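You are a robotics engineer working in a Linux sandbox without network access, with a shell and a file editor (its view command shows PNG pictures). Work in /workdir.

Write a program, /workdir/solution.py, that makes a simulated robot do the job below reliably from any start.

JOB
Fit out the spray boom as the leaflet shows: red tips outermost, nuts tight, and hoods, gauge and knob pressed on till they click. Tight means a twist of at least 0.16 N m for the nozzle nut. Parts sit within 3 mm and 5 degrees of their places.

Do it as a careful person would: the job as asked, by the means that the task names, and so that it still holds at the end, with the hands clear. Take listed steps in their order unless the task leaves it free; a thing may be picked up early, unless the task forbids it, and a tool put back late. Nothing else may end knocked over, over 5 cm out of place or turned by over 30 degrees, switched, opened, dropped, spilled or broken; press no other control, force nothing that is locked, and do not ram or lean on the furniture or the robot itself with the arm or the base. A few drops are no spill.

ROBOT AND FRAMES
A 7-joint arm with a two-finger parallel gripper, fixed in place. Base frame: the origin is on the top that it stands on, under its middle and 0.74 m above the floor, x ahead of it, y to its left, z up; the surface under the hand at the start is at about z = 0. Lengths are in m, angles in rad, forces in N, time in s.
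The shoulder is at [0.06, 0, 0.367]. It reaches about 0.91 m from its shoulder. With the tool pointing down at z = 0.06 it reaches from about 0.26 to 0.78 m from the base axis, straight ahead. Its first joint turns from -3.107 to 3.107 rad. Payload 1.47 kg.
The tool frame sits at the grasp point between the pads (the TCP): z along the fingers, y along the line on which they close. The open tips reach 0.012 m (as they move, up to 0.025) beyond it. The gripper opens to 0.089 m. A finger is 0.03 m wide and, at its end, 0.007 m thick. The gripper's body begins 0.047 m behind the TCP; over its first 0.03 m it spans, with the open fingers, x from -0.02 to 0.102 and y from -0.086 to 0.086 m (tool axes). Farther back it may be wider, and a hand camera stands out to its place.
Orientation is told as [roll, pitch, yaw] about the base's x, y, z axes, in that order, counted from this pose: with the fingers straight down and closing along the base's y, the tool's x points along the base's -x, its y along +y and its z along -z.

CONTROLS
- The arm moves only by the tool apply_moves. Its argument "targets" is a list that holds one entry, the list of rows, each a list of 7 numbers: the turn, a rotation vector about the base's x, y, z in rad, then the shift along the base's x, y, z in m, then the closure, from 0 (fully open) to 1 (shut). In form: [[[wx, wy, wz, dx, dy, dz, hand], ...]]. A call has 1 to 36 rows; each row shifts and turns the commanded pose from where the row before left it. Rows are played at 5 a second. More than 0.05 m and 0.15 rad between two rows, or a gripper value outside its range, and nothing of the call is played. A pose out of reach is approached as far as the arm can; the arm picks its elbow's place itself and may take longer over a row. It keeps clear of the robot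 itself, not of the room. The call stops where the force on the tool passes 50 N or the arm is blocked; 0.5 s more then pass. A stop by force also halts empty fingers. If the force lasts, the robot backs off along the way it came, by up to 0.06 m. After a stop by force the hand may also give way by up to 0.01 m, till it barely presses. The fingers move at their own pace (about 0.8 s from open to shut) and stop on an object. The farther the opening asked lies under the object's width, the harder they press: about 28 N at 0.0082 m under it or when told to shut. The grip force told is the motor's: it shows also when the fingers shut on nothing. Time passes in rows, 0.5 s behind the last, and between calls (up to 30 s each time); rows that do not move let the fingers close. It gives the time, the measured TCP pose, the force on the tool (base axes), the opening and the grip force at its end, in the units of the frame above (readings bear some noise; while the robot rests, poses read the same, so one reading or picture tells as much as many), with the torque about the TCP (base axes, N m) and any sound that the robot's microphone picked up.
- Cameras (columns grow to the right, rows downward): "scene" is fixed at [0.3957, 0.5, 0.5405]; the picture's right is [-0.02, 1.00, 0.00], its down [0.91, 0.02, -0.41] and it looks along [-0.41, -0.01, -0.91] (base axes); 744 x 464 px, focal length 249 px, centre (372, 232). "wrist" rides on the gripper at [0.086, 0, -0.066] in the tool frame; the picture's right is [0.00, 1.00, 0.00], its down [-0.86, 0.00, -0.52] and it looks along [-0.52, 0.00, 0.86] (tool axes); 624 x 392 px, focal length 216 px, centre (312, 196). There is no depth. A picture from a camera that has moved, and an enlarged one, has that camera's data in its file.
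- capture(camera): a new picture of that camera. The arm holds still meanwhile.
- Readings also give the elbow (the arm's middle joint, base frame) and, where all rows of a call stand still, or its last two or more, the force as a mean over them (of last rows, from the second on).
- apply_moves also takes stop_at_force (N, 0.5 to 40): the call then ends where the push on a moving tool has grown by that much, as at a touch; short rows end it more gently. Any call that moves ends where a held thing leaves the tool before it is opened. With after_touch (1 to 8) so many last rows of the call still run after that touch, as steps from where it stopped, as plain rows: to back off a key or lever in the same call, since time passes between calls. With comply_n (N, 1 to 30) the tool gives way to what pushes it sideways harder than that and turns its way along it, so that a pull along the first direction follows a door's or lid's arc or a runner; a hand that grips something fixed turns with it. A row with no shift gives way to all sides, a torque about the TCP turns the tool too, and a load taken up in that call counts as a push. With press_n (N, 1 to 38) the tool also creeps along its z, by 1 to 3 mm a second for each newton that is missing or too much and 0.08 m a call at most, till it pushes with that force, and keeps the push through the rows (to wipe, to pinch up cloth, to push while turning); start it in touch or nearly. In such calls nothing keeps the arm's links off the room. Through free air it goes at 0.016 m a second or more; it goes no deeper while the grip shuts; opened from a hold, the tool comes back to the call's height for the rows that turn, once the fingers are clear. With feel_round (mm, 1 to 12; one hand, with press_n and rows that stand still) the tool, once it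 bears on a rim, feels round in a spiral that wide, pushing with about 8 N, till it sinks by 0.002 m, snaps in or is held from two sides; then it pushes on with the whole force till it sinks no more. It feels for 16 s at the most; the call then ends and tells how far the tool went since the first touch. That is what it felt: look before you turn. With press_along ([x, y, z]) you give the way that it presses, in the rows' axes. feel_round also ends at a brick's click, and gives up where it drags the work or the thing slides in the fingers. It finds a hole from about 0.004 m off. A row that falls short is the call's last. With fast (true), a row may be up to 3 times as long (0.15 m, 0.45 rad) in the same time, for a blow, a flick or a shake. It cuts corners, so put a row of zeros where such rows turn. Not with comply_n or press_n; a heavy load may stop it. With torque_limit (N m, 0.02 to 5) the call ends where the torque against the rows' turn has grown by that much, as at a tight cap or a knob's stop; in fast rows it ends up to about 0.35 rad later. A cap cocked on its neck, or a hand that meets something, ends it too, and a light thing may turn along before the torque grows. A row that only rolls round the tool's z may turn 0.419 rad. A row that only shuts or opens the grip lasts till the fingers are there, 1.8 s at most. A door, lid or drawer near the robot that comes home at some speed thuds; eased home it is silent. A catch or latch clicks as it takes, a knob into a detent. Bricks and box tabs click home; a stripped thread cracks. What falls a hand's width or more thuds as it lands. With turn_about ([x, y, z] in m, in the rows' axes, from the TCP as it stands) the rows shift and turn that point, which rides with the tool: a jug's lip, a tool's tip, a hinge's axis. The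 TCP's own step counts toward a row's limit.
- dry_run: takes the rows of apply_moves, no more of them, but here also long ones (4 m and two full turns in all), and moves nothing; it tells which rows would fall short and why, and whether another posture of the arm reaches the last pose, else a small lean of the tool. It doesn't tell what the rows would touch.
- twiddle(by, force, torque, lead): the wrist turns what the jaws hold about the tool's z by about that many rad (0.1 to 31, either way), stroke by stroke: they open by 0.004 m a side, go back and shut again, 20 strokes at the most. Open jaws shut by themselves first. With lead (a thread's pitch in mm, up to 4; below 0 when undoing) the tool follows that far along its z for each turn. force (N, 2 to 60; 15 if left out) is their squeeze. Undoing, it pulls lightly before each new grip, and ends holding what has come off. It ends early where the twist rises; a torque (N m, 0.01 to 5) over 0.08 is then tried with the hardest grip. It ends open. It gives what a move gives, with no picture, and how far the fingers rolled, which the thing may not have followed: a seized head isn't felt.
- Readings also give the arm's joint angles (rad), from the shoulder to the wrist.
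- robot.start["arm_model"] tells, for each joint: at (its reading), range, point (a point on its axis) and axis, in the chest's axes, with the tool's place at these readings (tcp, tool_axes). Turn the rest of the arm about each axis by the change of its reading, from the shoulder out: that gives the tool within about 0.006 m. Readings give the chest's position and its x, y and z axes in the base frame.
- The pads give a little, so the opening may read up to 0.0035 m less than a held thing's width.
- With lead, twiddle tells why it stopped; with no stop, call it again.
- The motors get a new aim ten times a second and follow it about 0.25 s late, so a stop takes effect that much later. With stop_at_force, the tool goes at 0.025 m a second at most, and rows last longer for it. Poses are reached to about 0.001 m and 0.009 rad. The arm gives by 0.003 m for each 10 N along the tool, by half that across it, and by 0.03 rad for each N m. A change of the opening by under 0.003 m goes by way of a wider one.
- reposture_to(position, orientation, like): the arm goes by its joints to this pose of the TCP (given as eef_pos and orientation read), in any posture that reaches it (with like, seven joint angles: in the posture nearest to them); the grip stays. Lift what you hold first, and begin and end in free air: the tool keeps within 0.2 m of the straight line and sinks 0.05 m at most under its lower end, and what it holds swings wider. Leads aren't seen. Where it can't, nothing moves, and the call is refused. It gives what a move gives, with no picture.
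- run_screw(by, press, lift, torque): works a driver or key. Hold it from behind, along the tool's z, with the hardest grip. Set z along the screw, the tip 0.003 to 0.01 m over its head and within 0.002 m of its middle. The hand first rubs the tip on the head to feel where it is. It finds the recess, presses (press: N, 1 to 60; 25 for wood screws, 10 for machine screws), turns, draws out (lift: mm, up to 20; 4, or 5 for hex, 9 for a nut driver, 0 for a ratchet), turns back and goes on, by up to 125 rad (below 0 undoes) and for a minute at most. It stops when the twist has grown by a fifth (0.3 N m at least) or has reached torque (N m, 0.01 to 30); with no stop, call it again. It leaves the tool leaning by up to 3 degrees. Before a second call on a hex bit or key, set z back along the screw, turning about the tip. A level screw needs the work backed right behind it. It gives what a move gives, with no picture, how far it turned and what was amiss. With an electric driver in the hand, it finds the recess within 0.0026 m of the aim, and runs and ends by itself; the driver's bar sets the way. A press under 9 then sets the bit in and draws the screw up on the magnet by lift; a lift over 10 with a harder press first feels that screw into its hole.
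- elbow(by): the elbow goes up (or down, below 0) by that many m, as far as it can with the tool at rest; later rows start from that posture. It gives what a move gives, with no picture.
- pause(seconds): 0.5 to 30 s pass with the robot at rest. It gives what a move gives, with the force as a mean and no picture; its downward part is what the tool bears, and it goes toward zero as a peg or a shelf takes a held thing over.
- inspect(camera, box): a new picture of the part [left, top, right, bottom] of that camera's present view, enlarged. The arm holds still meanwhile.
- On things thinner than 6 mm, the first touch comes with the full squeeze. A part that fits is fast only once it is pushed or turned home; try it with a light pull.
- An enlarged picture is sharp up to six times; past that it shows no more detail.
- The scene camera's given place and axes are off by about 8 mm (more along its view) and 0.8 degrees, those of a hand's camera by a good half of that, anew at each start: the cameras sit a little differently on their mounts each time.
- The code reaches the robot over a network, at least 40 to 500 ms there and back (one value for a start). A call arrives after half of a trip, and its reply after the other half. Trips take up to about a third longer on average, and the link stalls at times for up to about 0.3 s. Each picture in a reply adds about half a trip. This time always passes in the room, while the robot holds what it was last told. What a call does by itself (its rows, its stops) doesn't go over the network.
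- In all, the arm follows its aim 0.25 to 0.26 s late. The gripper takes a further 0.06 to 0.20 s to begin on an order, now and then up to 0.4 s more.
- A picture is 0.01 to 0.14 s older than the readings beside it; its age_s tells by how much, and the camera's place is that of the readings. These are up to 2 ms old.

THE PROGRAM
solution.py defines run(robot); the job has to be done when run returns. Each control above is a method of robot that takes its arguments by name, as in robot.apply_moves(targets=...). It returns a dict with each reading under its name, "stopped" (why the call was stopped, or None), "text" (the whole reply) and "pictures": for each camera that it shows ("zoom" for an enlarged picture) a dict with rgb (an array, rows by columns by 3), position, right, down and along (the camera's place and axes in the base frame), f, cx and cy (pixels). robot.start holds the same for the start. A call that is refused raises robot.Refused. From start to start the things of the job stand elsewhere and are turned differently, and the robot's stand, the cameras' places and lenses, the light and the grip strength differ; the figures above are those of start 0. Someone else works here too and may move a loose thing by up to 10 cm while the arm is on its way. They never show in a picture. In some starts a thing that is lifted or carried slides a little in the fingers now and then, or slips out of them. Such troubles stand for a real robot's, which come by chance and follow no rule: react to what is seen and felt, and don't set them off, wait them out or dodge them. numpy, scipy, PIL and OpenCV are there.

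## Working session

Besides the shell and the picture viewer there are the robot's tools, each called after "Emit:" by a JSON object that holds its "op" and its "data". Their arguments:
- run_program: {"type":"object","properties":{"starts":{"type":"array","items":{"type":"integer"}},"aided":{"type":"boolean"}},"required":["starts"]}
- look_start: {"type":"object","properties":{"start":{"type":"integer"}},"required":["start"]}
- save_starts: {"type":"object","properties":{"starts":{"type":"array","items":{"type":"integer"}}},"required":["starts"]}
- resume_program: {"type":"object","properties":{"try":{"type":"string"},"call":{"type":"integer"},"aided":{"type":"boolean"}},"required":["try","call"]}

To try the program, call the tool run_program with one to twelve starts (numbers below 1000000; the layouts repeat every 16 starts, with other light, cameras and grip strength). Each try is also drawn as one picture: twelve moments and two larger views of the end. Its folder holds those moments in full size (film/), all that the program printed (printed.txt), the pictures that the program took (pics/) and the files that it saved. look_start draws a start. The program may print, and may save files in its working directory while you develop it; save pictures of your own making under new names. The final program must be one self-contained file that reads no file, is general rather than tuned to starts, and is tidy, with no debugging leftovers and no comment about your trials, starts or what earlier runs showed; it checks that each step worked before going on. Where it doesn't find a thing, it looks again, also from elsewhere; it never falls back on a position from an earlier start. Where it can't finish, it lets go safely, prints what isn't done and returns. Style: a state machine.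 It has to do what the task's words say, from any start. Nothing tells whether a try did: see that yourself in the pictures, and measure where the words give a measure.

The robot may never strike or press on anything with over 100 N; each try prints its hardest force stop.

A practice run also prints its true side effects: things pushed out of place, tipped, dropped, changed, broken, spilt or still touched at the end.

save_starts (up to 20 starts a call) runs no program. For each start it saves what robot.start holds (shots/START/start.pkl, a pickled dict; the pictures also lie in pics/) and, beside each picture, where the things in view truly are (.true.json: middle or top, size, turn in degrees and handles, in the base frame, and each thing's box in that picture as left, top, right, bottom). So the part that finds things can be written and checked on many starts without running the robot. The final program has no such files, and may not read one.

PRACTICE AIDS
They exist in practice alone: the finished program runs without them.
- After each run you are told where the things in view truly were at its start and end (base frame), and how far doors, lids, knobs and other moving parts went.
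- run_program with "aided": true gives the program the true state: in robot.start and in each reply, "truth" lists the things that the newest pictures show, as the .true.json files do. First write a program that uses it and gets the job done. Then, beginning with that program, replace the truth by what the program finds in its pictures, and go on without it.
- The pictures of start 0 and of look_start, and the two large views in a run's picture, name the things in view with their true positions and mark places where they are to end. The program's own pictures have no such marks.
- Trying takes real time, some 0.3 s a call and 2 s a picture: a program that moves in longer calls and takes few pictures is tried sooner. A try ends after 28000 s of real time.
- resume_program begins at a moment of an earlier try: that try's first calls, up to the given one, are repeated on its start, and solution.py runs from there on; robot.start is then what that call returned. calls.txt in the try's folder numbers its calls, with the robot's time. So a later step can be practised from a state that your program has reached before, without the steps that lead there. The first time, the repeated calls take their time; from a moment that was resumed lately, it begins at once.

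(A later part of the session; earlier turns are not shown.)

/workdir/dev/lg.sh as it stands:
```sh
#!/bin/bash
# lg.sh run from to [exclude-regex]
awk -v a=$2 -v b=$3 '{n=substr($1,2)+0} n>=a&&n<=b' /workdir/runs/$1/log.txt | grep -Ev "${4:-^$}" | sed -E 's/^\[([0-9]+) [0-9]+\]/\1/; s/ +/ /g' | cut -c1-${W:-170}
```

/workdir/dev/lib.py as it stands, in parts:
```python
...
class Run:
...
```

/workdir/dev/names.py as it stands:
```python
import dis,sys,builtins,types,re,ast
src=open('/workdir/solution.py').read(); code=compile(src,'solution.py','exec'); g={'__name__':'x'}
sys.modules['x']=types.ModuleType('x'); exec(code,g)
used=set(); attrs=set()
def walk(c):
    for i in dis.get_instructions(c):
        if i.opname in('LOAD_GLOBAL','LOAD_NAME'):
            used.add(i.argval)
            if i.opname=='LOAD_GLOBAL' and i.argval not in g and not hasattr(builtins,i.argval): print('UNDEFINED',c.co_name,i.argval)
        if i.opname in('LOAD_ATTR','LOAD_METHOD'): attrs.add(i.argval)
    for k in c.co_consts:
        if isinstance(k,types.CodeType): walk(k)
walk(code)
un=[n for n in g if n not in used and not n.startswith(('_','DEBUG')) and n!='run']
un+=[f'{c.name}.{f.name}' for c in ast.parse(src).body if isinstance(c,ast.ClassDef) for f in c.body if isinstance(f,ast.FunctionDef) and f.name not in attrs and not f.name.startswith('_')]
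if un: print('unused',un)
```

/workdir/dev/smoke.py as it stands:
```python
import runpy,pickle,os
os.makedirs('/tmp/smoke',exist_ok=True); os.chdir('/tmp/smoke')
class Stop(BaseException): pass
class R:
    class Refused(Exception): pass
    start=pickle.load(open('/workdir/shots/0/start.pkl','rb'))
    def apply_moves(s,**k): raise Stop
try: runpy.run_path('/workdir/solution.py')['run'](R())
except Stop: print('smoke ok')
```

View /workdir/runs/034_start2069/film.png

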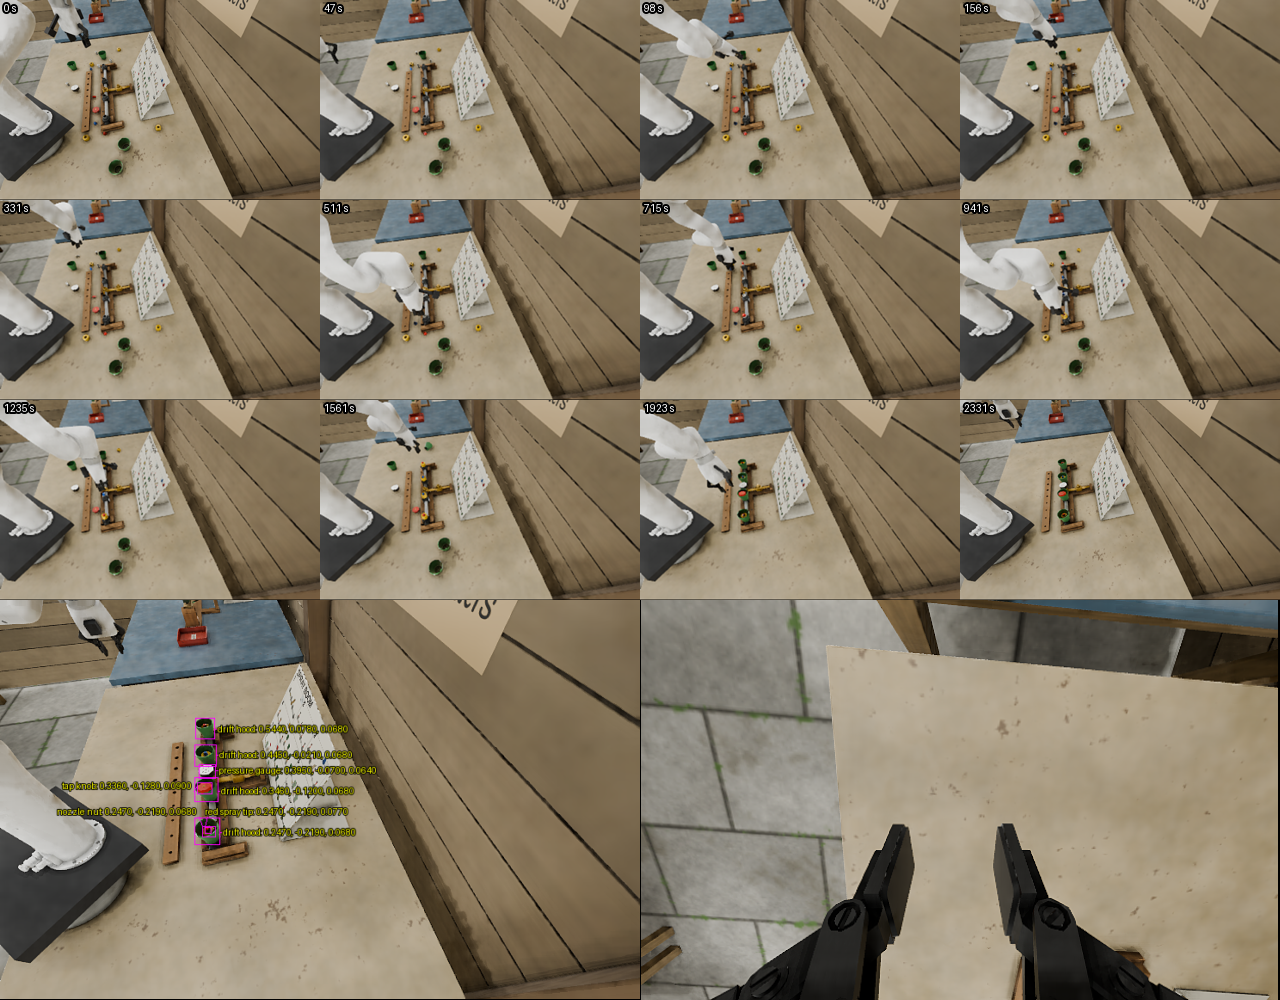

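```bash
cd /workdir && export OMP_NUM_THREADS=1 OPENBLAS_NUM_THREADS=1; dev/lg.sh 034_start2070 458 556 '==|foot|plan b|judge|proud|pick m|gap|STEP'; cat > dev/t60.py <<'E'
from lib import *
r=Run('runs/034_start2070'); last=None
for n,k in r.pic.items():
    t=k[6] or []; t=t.get('things',[]) if isinstance(t,dict) else t
    for x in t:
        if 'blue' in x['name'] and x['centre'][1]<-.3 and k[0]>450 and (last is None or np.linalg.norm(last-x['centre'])>.002): last=np.array(x['centre']); print(k[0],x['centre'],x['tilt'])
E
python dev/t60.py | head -30; dev/lg.sh 034_start2075 556 600 '==|plan n|judge|proud|STEP' | head -22;  dev/lg.sh 034_start2069 140 180 '==|judge|proud|STEP|search'
```

```text
458 TESTDROP blue tip [ 0.0206 -0.3559 0.0828]
460 TROUBLE Unable('test drop') [ 0.1238 -0.3723 0.0828] 0.0039
465 search [ 0.02 -0.36 0.02] 1907 [0, 0, 2, 4, 4, 1, 1]
472 fit blue tip 2 [ 0.0976 -0.3773 0.01 ] 0.351 err [6.6 1.7 1. ] tilt 180/42
472 fit blue tip 2 [ 0.0913 -0.3796 0.0094] 0.408 err [ 0.3 -0.6 0.4] tilt 42/42
472 fit blue tip 2 [ 0.0986 -0.3774 0.011 ] 0.5126 err [7.6 1.6 2. ] tilt 43/42
477 fit blue tip 1 [ 0.0995 -0.3791 0.011 ] 0.0 err [66.5 11.9 2. ] tilt 43/42
478 !! changed blue tip False
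481 !! forget blue tip [ 0.099 -0.377 0.011]
488 fit blue tip 2 [ 0.007 -0.3966 0.01 ] 0.2486 err [12. 2.4 1. ] tilt 0/42
488 fit blue tip 2 [ 0.0093 -0.3965 0.0094] 0.405 err [14.3 2.5 0.4] tilt 42/42
488 fit blue tip 2 [ 0.0091 -0.3964 0.0102] 0.4144 err [14.1 2.6 1.2] tilt 43/42
488 !! forget blue tip [ 0.019 -0.395 0.01 ]
495 fit blue tip 1 [0.4054 0.0052 0.01 ] 0.9112 err [0.4 0.2 0. ] tilt 0/0
505 HELD true-guess (tool) [-1. 0.1 0.2] tilt 0
505 in hand [-0.2098 0.1296 -0.1247] 0.8146 err [ 0.7 -0.2 0.3] tilt 0/0
512 fit blue tip 1 [ 0.4102 -0.0569 0.0765] 0.8491 err [ 0.2 0.1 -0.5] tilt 0/0
520 > apply_moves stopped in row 3: the held thing left the tool; the commanded pose is now the measured one None
525 search [-0.04 -0.44 0.02] 2020 [0, 0, 1, 4, 4, 1, 1]
532 fit blue tip 2 [-0.1738 -0.4348 0.01 ] 0.3698 err [7.2 2.2 1. ] tilt 180/42
532 fit blue tip 2 [-0.181 -0.4375 0.0094] 0.3985 err [-0. -0.5 0.4] tilt 42/42
532 fit blue tip 2 [-0.1805 -0.4386 0.012 ] 0.4435 err [ 0.5 -1.6 3. ] tilt 137/42
532 !! forget blue tip [-0.173 -0.435 0.01 ]
536 search [-0.12 -0.58 0.02] 1996 [0, 0, 1, 4, 4, 1, 1]
544 fit blue tip 2 [-0.2139 -0.4438 0.01 ] 0.264 err [11.1 2.2 1. ] tilt 0/42
544 fit blue tip 2 [-0.2242 -0.4461 0.0094] 0.4873 err [ 0.8 -0.1 0.4] tilt 42/42
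544 fit blue tip 2 [-0.2248 -0.4465 0.0082] 0.4839 err [ 0.2 -0.5 -0.8] tilt 41/42
551 fit blue tip 1 [-0.2251 -0.4469 0.0094] 0.0 err [45.9 9.1 0.4] tilt 42/42
552 !! changed blue tip False
555 !! forget blue tip [-0.224 -0.446 0.009]
453 [0.123, -0.373, 0.01] 0
465 [0.108, -0.376, 0.009] 42
468 [0.1, -0.377, 0.009] 42
472 [0.091, -0.379, 0.009] 42
477 [0.033, -0.391, 0.009] 42
481 [0.019, -0.394, 0.009] 42
484 [0.01, -0.396, 0.009] 42
488 [-0.005, -0.399, 0.009] 42
495 [-0.039, -0.407, 0.009] 42
505 [-0.075, -0.414, 0.009] 42
512 [-0.107, -0.421, 0.009] 42
525 [-0.163, -0.433, 0.009] 42
528 [-0.172, -0.435, 0.009] 42
532 [-0.181, -0.437, 0.009] 42
536 [-0.203, -0.442, 0.009] 42
539 [-0.211, -0.443, 0.009] 42
544 [-0.225, -0.446, 0.009] 42
551 [-0.271, -0.456, 0.009] 42
555 [-0.273, -0.456, 0.009] 43
556 TROUBLE Unable('test drop') [ 0.5604 -0.1036 0.081 ] 0.0196
561 search [ 0.24 -0.34 0.02] 2039 [0, 0, 0, 4, 4, 1, 1]
568 fit nut 2 [ 0.5485 -0.1198 0.0105] 0.4229 err [ 2.5 2.2 -3.5] tilt 0/90
568 fit nut 2 [ 0.5458 -0.1218 0.0138] 0.653 err [-0.2 0.2 -0.2] tilt 90/90
568 fit nut 2 [ 0.546 -0.1231 0.0143] 0.6956 err [-0. -1.1 0.3] tilt 83/90
571 fit nut 1 [ 0.5458 -0.1229 0.0143] 0.7603 err [-0.2 -0.9 0.3] tilt 83/90
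571 PLAN nut -> nozzle 1 tilt 83->0 slant -54 foot [8.9 0. 3. ] hc 0.04 lean 29 play 12 cost 1.47
576 fit nut 1 [ 0.5457 -0.1222 0.0143] 0.6835 err [-0.3 -0.2 0.3] tilt 83/90
580 pick miss [-0.2461 0.2458 0.4962]
581 gap 0.0265 0.028 [-0.3461 0.3458 0.2962]
588 HELD true-guess (tool) [0.1 0.1 1. ] tilt 7
588 !! held off nut [0.1 0.1 1. ] 7
588 in hand [-0.1465 -0.0006 -0.1626] 0.4801 err [0.8 0.1 0.9] tilt 0/7
589 foot 0.0937 0.0939 [ 0.3409 -0.8613] [0.3, -0.5, -0.8]
590 foot 0.07 0.0697 [ 0.3409 -0.2613] [0.2, 0.9, -0.1]
591 foot 0.0635 0.066 [0.0409 0.1387] [0.5, -0.9, -1.3]
592 foot 0.07 0.0707 [-0.8591 0.0387] [0.7, 1.1, 0.1]
593 foot 0.0635 0.0662 [-0.1591 -0.1613] [0.8, -0.5, 0.1]
594 foot 0.07 0.0661 [-0.1591 -0.1613] [0.5, 0.2, -0.5]
595 foot 0.0635 0.0658 [-0.1591 -0.1613] [0.5, -0.3, -1.2]
596 foot 0.07 0.0718 [1.0409 0.5387] [0.5, 0.4, 0.4]
597 foot 0.0635 0.0687 [1.2409 0.7387] [0.4, -0.3, 0.6]
143 fit strainer 2 [0.555 0.0094 0.0125] 0.2841 err [2. 2.4 5.5] tilt 0/84
143 fit strainer 2 [0.5532 0.0068 0.0074] 0.6907 err [ 0.2 -0.2 0.4] tilt 84/84
143 plan strainer 3.6999
143 PLAN strainer -> nozzle 4 tilt 84->0 slant -48 foot [ 5.8 0. 13.1] hc 0.77 lean 36 play 12 cost 1.52
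149 fit strainer 1 [0.5532 0.0069 0.0074] 0.6428 err [ 0.2 -0.1 0.4] tilt 84/84
153 pick miss [-0.0853 0.2072 -0.1007]
154 gap 0.0153 0.016 [-0.0853 0.1072 -0.1007]
156 TROUBLE Unable('no room for the hand') [ 0.558 -0.0273 0.0761] 0.0153
176 fit strainer 2 [0.5894 0.3766 0.0125] 0.2792 err [2.4 1.6 5.5] tilt 180/84
176 fit strainer 2 [0.5873 0.3749 0.0074] 0.689 err [ 0.3 -0.1 0.4] tilt 84/84
176 plan strainer 3.5884
176 PLAN strainer -> nozzle 4 tilt 84->0 slant 48 foot [-5.8 0. 13.1] hc 0.77 lean 36 play 12 cost 1.48
```

```bash
cd /workdir; ls; ls src dev; wc -l src/*; cat dev/clean.sh; cat dev/mk.sh
```

```text
__pycache__
dev
pics
runs
shots
solution.py
src
src_v1
src_v2
src_v3
src_v4
src_v5
src_v6
src_v7
start0
v
dev:
base.py
cal0.npy
cal1.py
cal2.py
cases.pkl
cases.py
clean.sh
clean_v1.py
dbg.py
drops.py
e1.py
e2.py
e3.py
e4.py
e5.py
e6.py
e7.py
e8.py
e9.py
ed.py
ev.py
kin.py
lay.py
lay2.py
lg.sh
lib.py
m1.py
m2.py
m3.py
mk.sh
mont.py
names.py
pio.py
rims.py
show.py
smoke.py
stats.py
t1.py
t10.py
t11.py
t12.py
t13.py
t14.py
t15.py
t16.py
t17.py
t18.py
t19.py
t2.py
t20.py
t21.py
t22.py
t23.py
t24.py
t25.py
t26.py
t27.py
t28.py
t29.py
t3.py
t30.py
t31.py
t32.py
t33.py
t34.py
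t35.py
t36.py
t37.py
t38.py
t39.py
t4.py
t40.py
t41.py
t42.py
t43.py
t44.py
t45.py
t46.py
t47.py
t48.py
t49.py
t5.py
t50.py
t51.py
t52.py
t53.py
t54.py
t55.py
t56.py
t57.py
t58.py
t59.py
t6.py
t60.py
t7.py
t8.py
t9.py
x1.py
x2.py
x3.py
x_drop.py

src:
a_head.py
b_world.py
c_arm.py
d_eye.py
e_find.py
f_fit.py
g_move.py
h_scout.py
i_plan.py
j_job.py
   115 src/a_head.py
   243 src/b_world.py
   218 src/c_arm.py
   165 src/d_eye.py
   122 src/e_find.py
   139 src/f_fit.py
   151 src/g_move.py
   192 src/h_scout.py
   238 src/i_plan.py
   402 src/j_job.py
  1985 total
#!/bin/bash
cd /workdir; cat src/[a-z]_*.py | sed -e 's/ as DEBUG_why//' -e 's/DEBUG_edges := //' | grep -v DEBUG > solution.py
python -m py_compile solution.py && python dev/names.py && python dev/smoke.py; wc -l solution.py; awk 'length>130' solution.py | wc -l
#!/bin/bash
# usage: mk.sh [extra.py]  -> debug build
cd /workdir; cat src/a_head.py dev/dbg.py src/[b-z]_*.py $1 > solution.py; python -m py_compile solution.py
python dev/names.py
python dev/smoke.py
```

```bash
cd /workdir; cat src/j_job.py
```

```text
# ---------------------------------------------------------------- the job

NOZZLE_SEATS = [f"nozzle {n}" for n in (1, 2, 3, 4)]
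LEAFLET = {STRAINER: NOZZLE_SEATS, RED_TIP: NOZZLE_SEATS[::3], BLUE_TIP: NOZZLE_SEATS[1:3], NUT: NOZZLE_SEATS,
           HOOD: NOZZLE_SEATS, GAUGE: ["tee"], KNOB: ["tap"]}
STEPS = [(kind, seat) for kind, seats in LEAFLET.items() for seat in seats]
ATTEMPTS_PER_STEP = 14
SQUEEZE = 0.008         # how far under a part's width the fingers are asked to close
LIGHT_TOUCH, FIRM_TOUCH, SNAP_FORCE = 4, 8, 25
NUT_TORQUE, NUT_PITCH = 0.25, 2
NUDGES = [0.55 * MM * np.sqrt(n) * level(2.4 * n) for n in range(16)]   # a widening spiral


class Job:
    """The state machine: each state is a method that gives the next one."""

    def __init__(self, robot):
        self.scene = robot.start["pictures"]["scene"]
        self.bench = Bench()
        self.arm = Arm(robot)
        self.eye = Eye(robot, self.arm)
        self.pilot = Pilot(self.arm, self.eye, self.bench, Kinematics(robot.start))
        self.scout = Scout(self.eye, self.pilot, self.bench)
        self.planner = Planner(self.pilot)
        self.troubles = (Unable, robot.Refused, ValueError, cv2.error)  # the last two: a picture that can't be used
        self.done = set()
        self.attempts = 0       # since the last step was done
        self.searches = self.inspections = 0
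        self.kind = self.part = self.goal = self.hold = self.stance = None
        self.last_seen = None   # where a part went missing

    def run(self):
        state = self.locate
        while state:
            DEBUG("==", state.__name__)
            try:
                state = state()
            except self.troubles as trouble:
                DEBUG("TROUBLE", repr(trouble), self.arm.pose.p, self.arm.gap)
                print(f"{state.__name__}: {trouble}")
                self.attempts += 1
                state = {self.finish: None, self.recover: self.unfold}.get(state, self.recover)
            if state and self.attempts > 2 * ATTEMPTS_PER_STEP:
                state = self.finish
        missing = [f"{kind.name} on {seat}" for kind, seat in STEPS if (kind, seat) not in self.done]
        print("Not done: " + ", ".join(missing) if missing else "The boom is fitted out.")

    def open_seats(self, kind):
        return [seat for seat in LEAFLET[kind] if (kind, seat) not in self.done]

    def seated(self, kind, seat, foot):
        return Part(kind, self.bench.seat(seat, foot + kind.height / 2), seat=seat)

    def go_to(self, pose, joints):
        self.pilot.travel(self.pilot.route_to(pose, joints, self.hold.part if self.arm.holding else None))

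    def hover(self, stance):
        """Go to above a stance, and make sure that the way down is in reach."""
        self.stance = stance
        self.go_to(stance.pose.shifted(sum(stance.way)), stance.joints)
        if not self.arm.can_follow(stance.pose):
            raise Unable("the place is out of reach")

    def descend(self, short=0.0):
        """Go gently down to the stance, or to so much above it; tells whether something was touched on the way."""
        pose, way = self.stance.pose, self.stance.way
        poses = [pose.shifted(shift) for shift in (*way[:-1], short * UP)]
        return any(self.arm.line(pose, step=0.004, touch=LIGHT_TOUCH) for pose in poses)

    def rise(self):
        for shift in self.stance.way if self.stance else [HOVER * UP]:
            self.arm.line(self.arm.aim.shifted(shift), step=0.01)

    # ---- getting to know the bench

    def locate(self):
        """Find the boom, and calibrate the hand camera on the rack beside it."""
        self.arm.line(self.arm.aim.shifted(max(0, 0.34 - self.arm.aim.p[2]) * UP), step=0.03)
        if not self.scout.find_boom(self.scene):
            raise Unable("the boom is not to be seen")
        for place, along, roll in (((-0.115, 0.1), 0.1, 2.4), ((-0.03, 0.16), 0.08, 0.8),
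                                   ((-0.115, 0.05), 0.12, -0.8), ((-0.1, 0.14), 0.06, -2.4)):
            self.scout.views += self.scout.look_from([*place, 0.24], [-0.115, along, 0], roll)
        if self.scout.calibrate() < 3:
            raise Unable("the rack is not to be seen")
        self.scout.table = table_colour(self.scout.views, self.bench)
        return self.survey

    def survey(self):
        """Find the leaflet and the loose parts, and measure the seats."""
        bench, scout = self.bench, self.scout
        views = scout.look_from([0.06, 0.15, 0.36], [0.1, 0.15, 0]) + scout.look_from([0.06, -0.1, 0.36], [0.1, -0.15, 0])
        bench.leaflet = find_leaflet(views, bench) if views else None
        scout.views += views
        self.last_seen = bench.boom.out([-0.1, 0, 0])
        scout.search(self.last_seen, lambda covered: covered > 0.25 and all(len(bench.loose(k)) >= k.count for k in KINDS),
                     seen_already=list(scout.views))
        scout.calibrate()
        scout.measure_seats(SEATS)
        DEBUG_KEEP("map", bench, self.eye.mount_error, scout.table)
        return self.choose

    # ---- getting a part

    def choose(self):
        """Take the leaflet's next step."""
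        DEBUG_STATE(self)
        self.kind = next((kind for kind in LEAFLET if self.open_seats(kind)), None)
        self.attempts += 1
        self.hold, self.stance, self.arm.sounds = None, None, ""
        if self.attempts > ATTEMPTS_PER_STEP:
            return self.finish
        if self.kind is None:
            return self.inspect
        DEBUG("STEP", self.kind.name, self.open_seats(self.kind), self.attempts)
        for seat in self.open_seats(self.kind):
            self.part = self.bench.stack(seat)[-1]
            if self.part.kind is self.kind:
                return self.examine_seat
        return self.examine if self.all_there() else self.search

    def all_there(self):
        return len(self.bench.loose(self.kind)) >= len(self.open_seats(self.kind))

    def search(self):
        """Look for a missing part, from another height each time."""
        self.searches += 1
        self.scout.search(self.last_seen, lambda _: self.all_there(), (CLOSE_LOOK, 0.28)[self.searches % 2])
        if not self.bench.loose(self.kind):
            self.attempts += 4
        return self.examine

    def examine(self):
        """Measure the step's parts, take the most awkward one while most seats are open, and measure its neighbours."""
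        def measure_all(parts):
            for part in parts:
                if not part.measured and part in self.bench.parts and not self.scout.study(part):
                    self.forget(part)

        self.scout.measure_seats(self.open_seats(self.kind))
        measure_all(self.bench.loose(self.kind))
        self.part = part = min((part for part in self.bench.loose(self.kind) if part.measured), default=None,
                               key=lambda part: 2 * part.failures - part.tilt)
        if part:
            measure_all([other for other in self.bench.loose()
                         if np.linalg.norm(other.middle - part.middle) < other.kind.span + part.kind.span + 0.025])
        return self.plan if part in self.bench.parts and part.measured else self.choose

    def forget(self, part):
        DEBUG_PRINT("forget", part.kind.name, part.middle.round(3))
        self.last_seen = part.middle
        if part in self.bench.parts:
            self.bench.parts.remove(part)

    def plans(self, part):
        """The part's way to a seat; else a way to open table that leads on; else one for what is in the way; else any."""
        planner, kind = self.planner, part.kind
        seats = sorted((self.seated(kind, seat, max(kind.home, kind.rim - 0.012)) for seat in self.open_seats(kind)),
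                       key=lambda goal: np.linalg.norm(goal.middle - part.middle))
        yield from planner.plans(part, seats)
        rests = list(planner.resting_places(part))
        aside = list(planner.plans(part, rests))
        yield from (plan for plan in aside if planner.leads_on(plan, seats))
        for other in planner.in_the_way(part, seats if aside else seats + rests[::4]):
            if other.measured or self.scout.study(other):
                yield from planner.plans(other, planner.resting_places(other))
        yield from aside
        yield from planner.plans(part, [rest for rest in rests if rest.tilt < 0.01], rough=True)

    def plan(self):
        plan = next(self.plans(self.part), None)
        if plan is None:
            self.part.failures, self.part.measured = self.part.failures + 1, False
            raise Unable("no way to grip the part")
        self.part, self.goal, self.hold, self.stance = plan.part, plan.goal, plan.hold, plan.pick
        DEBUG_PLAN(self)
        return self.approach

    def approach(self):
        """Go to above the part, and see that it and the things round it are still where they were."""
        part, stance, planned = self.part, self.stance, self.part.middle
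        self.arm.grip(stance.opening)
        self.hover(stance)
        part.measured = self.scout.confirm(part, RESTING)
        self.scout.take_stock(self.eye.look())
        stance.pose = stance.pose.shifted(part.middle - planned)
        if not part.measured or self.planner.spare_room(stance.pose, stance.opening, [part]) < -0.15:
            DEBUG_PRINT("changed", part.kind.name, part.measured)
            return self.choose
        return self.pick

    def pick(self):
        """Close the fingers on the part and lift it."""
        arm, part, stance, hold = self.arm, self.part, self.stance, self.hold
        if self.descend() and np.linalg.norm(arm.pose.p - stance.pose.p) > 2 * MM:
            raise Unable("something is under the fingers")
        arm.settle(stance.pose, 0.7 * MM)
        DEBUG("pick miss", (arm.pose.p - stance.pose.p) * 1000)
        arm.grip(hold.width - hold.slack - SQUEEZE)
        DEBUG("gap", arm.gap, hold.width, (arm.pose.p - stance.pose.p) * 1000)
        if not -0.0035 - hold.slack < arm.gap - hold.width < 0.0015:
            raise Unable("the part is not between the fingers")
        hold.part = Part(part.kind, arm.pose.into(part.middle) * [1, 0, 1], hold.part.axis)
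        self.bench.parts.remove(part)
        arm.holding = hold.width - hold.slack
        self.rise()
        return self.carry

    # ---- fitting it

    def carry(self):
        """Take the part to above its goal."""
        stance = self.planner.stance(self.goal, self.hold.squared())
        if stance is None:
            raise Unable("no room for the hand")
        self.hover(stance)
        return self.align if self.goal.seat else self.set_down

    def align(self):
        """See whether the part has slid in the fingers, and bring it in line with its seat."""
        tool, axes = self.arm.pose, self.stance.pose.R
        held = self.hold.part.out_of(tool)
        fit, score = fit_in_hand(DEBUG_edges := self.scout.edges_of(held), held)
        DEBUG_HELD(self, held)
        DEBUG_KEEP("held", fit, [DEBUG_edges], score, held)
        DEBUG("in hand", (fit.at(0) - held.at(0)) @ tool.R * 1000, score, DEBUG_TRUTH(fit))
        if score > FAINT_FIT:
            self.hold.part = self.hold.part.shifted((fit.at(0) - held.at(0)) @ tool.R * [1, 0, 1])
        self.stance.pose = Pose(self.goal.middle - axes @ self.hold.squared().part.middle, axes)
        return self.insert

    def insert(self):
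        """Lower the part into its seat; where it catches on the rim, try again a little aside."""
        arm, kind, foot, depth = self.arm, self.kind, self.hold.part.at(0), self.goal.at(0)[2]

        def lower(pose, height, step, force):
            """Take the part's foot toward a height; gives the height that it gets to."""
            arm.line(pose.shifted((height - pose.out(foot)[2]) * UP), step=step, touch=force)
            DEBUG("foot", height, arm.pose.out(foot)[2], (arm.pose.p - self.stance.pose.p)[:2] * 1000, arm.reply["force"])
            return arm.pose.out(foot)[2]

        along_pads = across(self.stance.pose.R[:, 1])[0]
        lower(self.stance.pose, max(thing.top for thing in self.bench.stack(self.goal.seat)) + 0.007, 0.004, LIGHT_TOUCH)
        caught = kind.rim
        for nudge in NUDGES:
            pose = self.stance.pose.shifted(nudge + 0.5 * (nudge @ along_pads) * along_pads)
            lower(pose, max(kind.rim, caught - MM) + 0.003, 0.002, kind.touch)
            caught = lower(pose, kind.rim - 0.0035, 0.0006, kind.touch)
            if caught > kind.rim - 0.0014:
                continue
            beyond, force = (0.008, SNAP_FORCE) if kind.fitting == "snap" else (0.002, LIGHT_TOUCH)
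            if lower(pose, depth - beyond, 0.001, force) < (kind.rim + depth) / 2 or kind.fitting == "screw":
                DEBUG_NUDGE(kind, nudge)
                if kind.fitting != "snap" or "snap" in arm.sounds or arm.is_hemmed_in():
                    return self.release
                break
        self.bench.stack(self.goal.seat)[0].measured = False
        raise Unable("the part does not go in")

    def set_down(self):
        self.descend(short=0.008)
        self.arm.line(self.stance.pose.shifted(-0.006 * UP), step=0.0008, touch=2)
        return self.release

    def release(self):
        part = self.part
        part.become(self.hold.part.out_of(self.arm.pose), measured=False)
        part.seat = self.goal.seat
        self.bench.parts.append(part)
        self.hold = None
        self.arm.let_go(self.stance.opening)
        self.rise()
        return self.check if part.seat else self.choose

    def sits_square(self):
        offset = self.part.at(0) - self.bench.seat(self.part.seat, self.kind.rim)
        DEBUG("judge", offset * 1000, np.degrees(self.part.tilt))
        return np.linalg.norm(offset[:2]) < 0.004 and offset[2] < 0.002 and self.part.tilt < 0.17

    def check(self):
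        """A quick look whether the part has stayed on its seat."""
        part, kind = self.part, self.kind
        part.become(self.seated(kind, part.seat, kind.home))
        there = self.scout.confirm(part, SEATED, np.arange(0, kind.rim - kind.home + 0.002, MM), GOOD_FIT)
        return self.fasten if there and self.sits_square() else self.examine_seat

    def examine_seat(self):
        """A close look at the seat. A part that is only perched on it counts as loose again."""
        if not self.scout.study_on_seat(self.part):
            self.forget(self.part)
        elif self.sits_square():
            return self.fasten
        DEBUG_PRINT("not seated", self.kind.name)
        self.part.seat = None
        return self.choose

    def fasten(self):
        part, kind = self.part, self.kind
        part.become(self.seated(kind, part.seat, np.clip(part.at(0)[2], kind.home, kind.rim - 0.002)))
        return self.tighten if kind.fitting == "screw" else self.accept if "snap" in self.arm.sounds else self.press

    def stand_over(self, height, gap):
        """Go to above the seated part, to bring the finger ends to this height on it. The hand leans only if it must."""
        for lean in np.radians([0, 2, -2, 4, -4, 7, -7]):
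            axis = slanted(lean)
            held = Part(self.kind, finger_reach(gap) * UP + (self.kind.height / 2 - height) * axis, axis)
            if stance := self.planner.stance(self.part, Hold(held, gap)):
                self.hover(stance)
                return stance
        raise Unable("no room for the hand")

    def tighten(self):
        arm = self.arm
        stance = self.stand_over(0.006, self.kind.bands[0, 2])
        arm.grip(stance.opening)
        if self.descend():
            raise Unable("something is under the fingers")
        arm.settle(stance.pose, 0.6 * MM)
        tight = any(arm.screw(26, NUT_TORQUE, NUT_PITCH) for _ in range(3))
        self.rise()
        if not tight:
            raise Unable("the nut does not get tight")
        return self.press

    def press(self):
        """Press the part home with the finger ends, and feel how high it then stands."""
        arm, kind = self.arm, self.kind
        gap = 0.002 if kind.fitting == "push" else kind.bands[0, 2] - 0.0095
        pose = self.stand_over(kind.height + 0.012, gap).pose
        arm.grip(gap)
        home = kind.home + kind.height + finger_reach(gap)
        beyond, force = (0.011, SNAP_FORCE) if kind.fitting == "snap" else (0.005, FIRM_TOUCH)
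        if not self.descend():
            for height, step in ((home + 0.003, 0.0015), (home - beyond, 0.0005)):
                arm.line(pose.shifted((height - pose.p[2]) * UP), step=step, touch=force)
        proud = arm.pose.p[2] - home
        DEBUG("proud", proud * 1000, arm.reply["force"])
        self.rise()
        if abs(proud) > 0.0022:
            raise Unable("the part is not at its height")
        return self.accept

    def accept(self):
        self.part.become(self.seated(self.kind, self.part.seat, self.kind.home))
        self.done.add((self.kind, self.part.seat))
        self.attempts = 0
        return self.choose

    # ---- trouble, and the end

    def recover(self):
        """Get clear after trouble. A part that is still held is put on open table."""
        arm = self.arm
        if self.stance:
            self.planner.failed.append(self.stance.pose)
        if not arm.holding and self.hold:
            if self.part in self.bench.parts:
                self.part.failures, self.part.measured = self.part.failures + 1, False
            else:
                self.last_seen = arm.pose.p
                if self.goal.seat and np.linalg.norm((arm.pose.p - self.goal.middle)[:2]) < 0.04:
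                    self.bench.parts.append(self.goal)
            arm.let_go(max(arm.gap, self.hold.width + 0.006))
            self.hold = None
        if arm.pose.p[2] < 0.17:
            self.rise()
        if not arm.holding:
            return self.choose if self.last_seen is not None else self.locate
        self.hold.askew = 0
        rests = self.planner.resting_places(self.hold.part.out_of(arm.pose))
        self.goal = next((rest for rest in rests if self.planner.stance(rest, self.hold)), self.goal)
        return self.carry

    def unfold(self):
        """Where the hand can't rise straight, take it by the joints to a high and easy pose."""
        self.go_to(*self.pilot.hub(self.arm.pose))
        return self.recover

    def inspect(self):
        """A last look at every seat."""
        for seat in SEATS:
            top = self.bench.stack(seat)[-1]
            if self.pilot.watch(top, CLOSE_LOOK, (0.5, 0.3)) and not self.scout.confirm(top, SEATED):
                self.done.discard((top.kind, seat))
        self.inspections += 1
        return self.finish if len(self.done) == len(STEPS) or self.inspections > 2 else self.choose

    def finish(self):
        """Put down what may still be held, and take the hand away."""
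        arm = self.arm
        if arm.holding:
            arm.line(arm.aim.shifted(-arm.aim.p[2] * UP), step=0.004, touch=LIGHT_TOUCH)
            arm.let_go(arm.holding + 0.01)
        arm.line(arm.aim.shifted(max(0, 0.22 - arm.aim.p[2]) * UP))
        return None


def run(robot):
    robot = DEBUG_ROBOT(robot)
    Job(robot).run()
```

```bash
cd /workdir; cat src/a_head.py src/h_scout.py
```

```text
"""Fit out the spray boom: strainers, tips, nuts, hoods, gauge and knob, in the leaflet's order.

The hand camera is calibrated on the holes of the parts rack, the bench is surveyed, and each part
then runs through a state machine: choose, examine, pick, carry, fit, check.
"""
from dataclasses import dataclass, field, replace
from functools import cache, partial
from heapq import heappop, heappush
from itertools import compress, islice, product

import cv2
import numpy as np
from scipy.optimize import least_squares
from scipy.spatial.transform import Rotation as Rot

MM = 0.001
UP = np.array([0.0, 0.0, 1.0])
TOOL_DOWN = np.diag([-1.0, 1.0, -1.0])


# ---------------------------------------------------------------- geometry

def unit(v):
    return v / np.linalg.norm(v, axis=-1, keepdims=True)


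def wrap(angle):
    return (angle + np.pi) % (2 * np.pi) - np.pi


def level(bearing):
    return np.array([np.cos(bearing), np.sin(bearing), 0.0])


def turn(axis, angle):
    return Rot.from_rotvec(np.asarray(axis, float) * angle).as_matrix()


def angle_between(a, b):
    return np.arccos(np.clip(a @ b, -1, 1))


def across(axis):
    """Two unit vectors square to the axis and to each other; the first is level."""
    first = np.cross(UP, axis)
    first = unit(first) if np.linalg.norm(first) > 1e-6 else np.array([1.0, 0.0, 0.0])
    return first, np.cross(axis, first)


def tool_axes(orientation):
    return Rot.from_euler("xyz", orientation).as_matrix() @ TOOL_DOWN


def orientation_of(axes):
    """Roll, pitch and yaw for a tool's axes."""
    R = axes @ TOOL_DOWN
    yaw = np.arctan2(R[1, 0], R[0, 0])
    R = turn(UP, -yaw) @ R
    return [float(np.arctan2(-R[1, 2], R[1, 1])), float(np.arctan2(-R[2, 0], R[0, 0])), float(yaw)]


@dataclass
class Pose:
    """A frame: its origin and its axes as columns."""
    p: np.ndarray
    R: np.ndarray

    @staticmethod
    def on_table(x, y, yaw):
        return Pose(np.array([x, y, 0.0]), turn(UP, yaw))

    @property
    def yaw(self):
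        return np.arctan2(self.R[1, 0], self.R[0, 0])

    def out(self, points):
        return np.asarray(points) @ self.R.T + self.p

    def into(self, points):
        return (np.asarray(points) - self.p) @ self.R

    def shifted(self, by):
        return Pose(self.p + by, self.R)


def boxes(*rows):
    """Boxes from rows of x0, x1, y0, y1, z0, z1 in mm, as an array [box, low or high, axis]."""
    return np.sort(np.array(rows, float).reshape(-1, 3, 2), axis=2).transpose(0, 2, 1) * MM


def box_corners(box):
    return np.array([[x, y, z] for x in box[:, 0] for y in box[:, 1] for z in box[:, 2]])


def box_distance(points, solid):
    """Signed distance of each point from the nearest of the boxes."""
    gap = np.maximum(solid[:, 0] - points[:, None], points[:, None] - solid[:, 1])
    return (np.linalg.norm(np.maximum(gap, 0), axis=2) + np.minimum(gap.max(2), 0)).min(1)


def boxes_hide(eye, points, solid, margin):
    """For each point, whether its line to the eye passes through one of the boxes."""
    slowness = 1 / (points - eye + 1e-12)
    hidden = np.zeros(len(points), bool)
    for low, high in solid:
        first, second = (low - margin - eye) * slowness, (high + margin - eye) * slowness
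        hidden |= np.minimum(first, second).max(1).clip(min=0) < np.maximum(first, second).min(1).clip(max=1)
    return hidden


def box_skin(box, pitch):
    """Points on the faces of a box."""
    ticks = [np.linspace(a, b, int(np.ceil((b - a) / pitch)) + 1) for a, b in box.T]
    grid = np.stack(np.meshgrid(*ticks), -1).reshape(-1, 3)
    return grid[(np.isclose(grid, box[0]) | np.isclose(grid, box[1])).any(1)]


# ---------------------------------------------------------------- looking round

CLOSE_LOOK = 0.21   # the camera's distance from a part that is measured
GOOD_FIT = 0.66
FAIR_FIT = 0.48
FAINT_FIT = 0.38    # enough for a part that the fingers half cover
RESTING = freedom(3, 0.01, 1e-4)    # on a level surface
SEATED = freedom(0.5, 2, 0.01)
ANYHOW = freedom(3, 2, 0.15)
ALL_TILTS = np.radians(np.arange(0, 181, 20))


class Scout:
    """Moves the camera about and keeps the knowledge of the bench up to date."""

    def __init__(self, eye, pilot, bench):
        self.eye, self.pilot, self.bench = eye, pilot, bench
        self.views = []
        self.table = None

    def look_from(self, place, target, roll=None):
        """A list with the picture from a place given in the boom's frame; empty if it is out of reach."""
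        boom = self.bench.boom
        return [self.eye.look()] if self.pilot.point_camera(boom.out(place), boom.out(target), roll) else []

    def overviews(self, scene):
        yield View(scene, camera_of(scene))
        for bearing in (0, 0.9, -0.9, 1.8, -1.8):
            if self.pilot.point_camera(0.42 * level(bearing) + 0.46 * UP, 0.36 * level(bearing)):
                yield self.eye.look()

    def find_boom(self, scene):
        """Guess the cradle's place from an overview, and confirm it from straight above."""
        for overview in self.overviews(scene):
            guess, _ = find_cradle(overview, (0.1, 0), 0.6, np.radians(np.arange(0, 360, 5)), 0.008)
            self.bench.place_boom(guess)
            for view in self.look_from([-0.02, 0.04, 0.4], [-0.02, 0.04, 0]):
                frame, clearness = find_cradle(view, guess.p, 0.07, guess.yaw + np.radians(np.arange(-6, 7)), 0.003)
                DEBUG("cradle", frame.p, frame.yaw, clearness)
                if clearness > 0.6:
                    self.bench.place_boom(frame)
                    self.views = [view]
                    return True
            self.bench.boom, self.bench.parts = None, []
        return False

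    def calibrate(self):
        """Fit the camera's mount to all views so far; gives the number of views that agree."""
        self.eye.mount_error, frame, agreeing = calibrate(self.views, self.bench.boom, self.eye.mount_error)
        self.bench.place_boom(frame)
        return agreeing

    def plainly_shown(self, view, points, without=()):
        """Which points a picture shows steeply from above, with nothing in front of them."""
        return (view.shows(points, 20) & (unit(view.camera.p - points)[:, 2] > 0.75) & ~view.behind_hand(points, 8 * MM)
                & ~self.bench.hides(view.camera.p, points, without))

    def take_stock(self, view):
        """Bring the list of loose parts up to date with a picture."""
        unmatched = self.bench.loose()
        for seen in find_parts(view, self.bench, self.table):
            sight = unit(seen.middle - view.camera.p)
            misses = {known: np.linalg.norm(np.cross(known.middle - seen.middle, sight))
                      for known in self.bench.loose() if known.kind.colour == seen.kind.colour}
            known = min(misses, key=misses.get, default=None)
            if known is None or misses[known] > max(known.kind.span, seen.kind.span) + 5 * MM:
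                self.bench.parts.append(seen)
                continue
            unmatched = [part for part in unmatched if part is not known]
            plain = self.plainly_shown(view, seen.skin() + 2 * MM * UP, [known]).mean() > 0.9
            if (plain or seen.kind.span > known.kind.span) and (not known.measured or misses[known] > 0.6 * known.kind.span):
                known.become(seen, measured=False)
        for part in unmatched:
            if self.plainly_shown(view, part.skin() + 2 * MM * UP, [part]).all() and not part.measured:
                self.bench.parts.remove(part)

    def search(self, near, enough, height=0.33, seen_already=()):
        """Look over the table, outward from a place, till enough(distance of the nearest unseen spot) holds."""
        bench = self.bench
        cells = bench.boom.out(table_grid((0, 0), 0.68, 0.02, 0.02).reshape(-1, 3))
        cells = cells[bench.on_table(cells) & (bench.distance(cells, bench.loose()) > 0.006)
                      & (np.linalg.norm(cells, axis=1) < 0.9) & (unit(cells)[:, 0] > -0.5)]
        for view in seen_already:
            self.take_stock(view)
            cells = cells[~self.plainly_shown(view, cells, bench.loose())]
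        while len(cells) and not enough(np.linalg.norm(cells - near, axis=1).min()):
            first = cells[np.linalg.norm(cells - near, axis=1).argmin()]
            around = cells[np.linalg.norm(cells - first, axis=1) < 0.45 * height]
            target = around[np.linalg.norm(around - around.mean(0), axis=1).argmin()]
            if self.pilot.watch(Part(RED_TIP, target), height, (0, 0.35, 0.6)):
                view = self.eye.look()
                self.take_stock(view)
                self.views.append(view)
                cells = cells[~self.plainly_shown(view, cells, bench.loose())]
            cells = cells[np.linalg.norm(cells - target, axis=1) > 0.05]
            DEBUG("search", bench.boom.into(target), len(cells), [len(bench.loose(k)) for k in KINDS])

    def edges_of(self, part):
        return Edges(self.eye.look_at(part.middle, part.kind.span + 0.015), self.bench, part)

    def from_two_sides(self, part, first=()):
        """Close pictures of a part from above and from aside; the first may be there already."""
        edges = list(first)
        for slants in ((0, 0.3, 0.55), (0.6, 0.8, 0.4))[len(edges):]:
            if self.pilot.watch(part, CLOSE_LOOK, slants, [e.view.camera.p for e in edges]):
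                edges.append(self.edges_of(part))
        if not edges:
            raise Unable("no place to look from")
        return edges

    def best_fit(self, edges, *search):
        """The best fitting guess and its score, which is lowered where the part's colour is missing."""
        fit, score = measure(edges, *search)
        coloured = [colour_mask(e.view, fit.kind.colour, self.table)[paint(e.view, fit, fit.kind.coats) > 0] for e in edges]
        score *= min(1, 4 * max((pixels.mean() for pixels in coloured if len(pixels)), default=1))
        DEBUG("fit", getattr(fit.kind, "name", "post"), len(edges), fit.middle, score, DEBUG_TRUTH(fit))
        DEBUG_KEEP("fit", fit, edges, score)
        return fit, score

    def likeliest(self, edges, searches):
        """Go through searches till one fits well. A later one has more ways to fit by chance, so it has to fit better."""
        found = []
        for search in searches:
            found.append(self.best_fit(edges, *search))
            if found[-1][1] > GOOD_FIT:
                break
        return found[np.argmax([score - 0.035 * rank for rank, (_, score) in enumerate(found)])]

    def loose_searches(self, part):
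        """A loose part stands, lies or leans; or else it is the other kind of that colour."""
        floor = self.bench.highest_floor(part)
        for kind in sorted((kind for kind in KINDS if kind.colour == part.kind.colour), key=lambda kind: kind is not part.kind):
            for tilts in ([0, np.pi], kind.tilts):
                yield resting_guesses(kind, part.middle, tilts), RESTING, 0.014, (0, PLANK_TOP) if floor else (0,)
            yield resting_guesses(kind, part.middle, ALL_TILTS), ANYHOW, 0.014, np.arange(0, floor + 0.003, 0.002), 8

    def seat_searches(self, part):
        """A part on its seat is in line with it, or perched."""
        kind, place = part.kind, self.bench.seat(part.seat)
        lifts = np.arange(kind.home, 0.083, 0.0015)
        yield resting_guesses(kind, place, [0]), freedom(1, 3, 0.01), 0.002, lifts
        yield resting_guesses(kind, place, ALL_TILTS[:4]), ANYHOW, 0.008, lifts, 8

    def study(self, part):
        """Measure how a loose part stands or lies; tells whether it is there."""
        if not self.pilot.watch(part, CLOSE_LOOK, (0, 0.3, 0.55, 0.8)):
            return False
        self.take_stock(self.eye.look())
        if part not in self.bench.parts:
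            return False
        fit, score = self.likeliest(self.from_two_sides(part, [self.edges_of(part)]), self.loose_searches(part))
        if score > FAIR_FIT:
            part.become(fit, measured=fit.kind is part.kind)
            self.bench.drop_doubles(part)
            if part.kind is NUT and abs(part.axis[2]) < 0.5:
                self.tell_ends_apart(part)
        return score > FAIR_FIT

    def tell_ends_apart(self, part):
        """From the side a lying nut looks alike both ways round, so look into one of its ends."""
        for along in (1.2, -1.2, 0.7, -0.7):
            place = part.middle + CLOSE_LOOK * unit(UP + along * part.axis)
            if not self.bench.hides(place, part.middle[None], [part]).any() and self.pilot.point_camera(place, part.middle):
                fit, _ = self.best_fit([self.edges_of(part)], [part, replace(part, axis=-part.axis)], RESTING, 0.002)
                part.axis = part.axis * np.sign(fit.axis @ part.axis)
                return

    def study_on_seat(self, part):
        """Measure how a part sits or is perched on its seat; tells whether it is there."""
        fit, score = self.likeliest(self.from_two_sides(part), self.seat_searches(part))
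        if score > FAIR_FIT:
            part.become(fit)
        return score > FAIR_FIT

    def confirm(self, part, leeway, lifts=(0,), least=FAIR_FIT):
        """Measure a part anew from where the camera is; tells whether it is as thought."""
        fit, score = self.best_fit([self.edges_of(part)], [part], leeway, 0.002, lifts)
        if score > least:
            part.become(fit)
        return score > least

    def measure_seats(self, seats):
        """Correct the places of those seats that are in doubt, by the uppermost thing on each."""
        for seat in seats:
            post, top = self.bench.stack(seat)[0], self.bench.stack(seat)[-1]
            if not post.measured:
                fit, score = self.best_fit(self.from_two_sides(top), [top], RESTING, 0.002)
                DEBUG("seat", seat, (fit.middle - top.middle) * 1000)
                post.measured = score > FAIR_FIT
                self.bench.shift_seat(seat, post.measured * (fit.middle - top.middle))
```

```bash
cd /workdir; export OMP_NUM_THREADS=1 OPENBLAS_NUM_THREADS=1; cp -r src src_v8; dev/clean.sh; grep -n -i "debug\|open(\|pickle\|truth" solution.py | head
```

```text
smoke ok
1954 solution.py
0
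```

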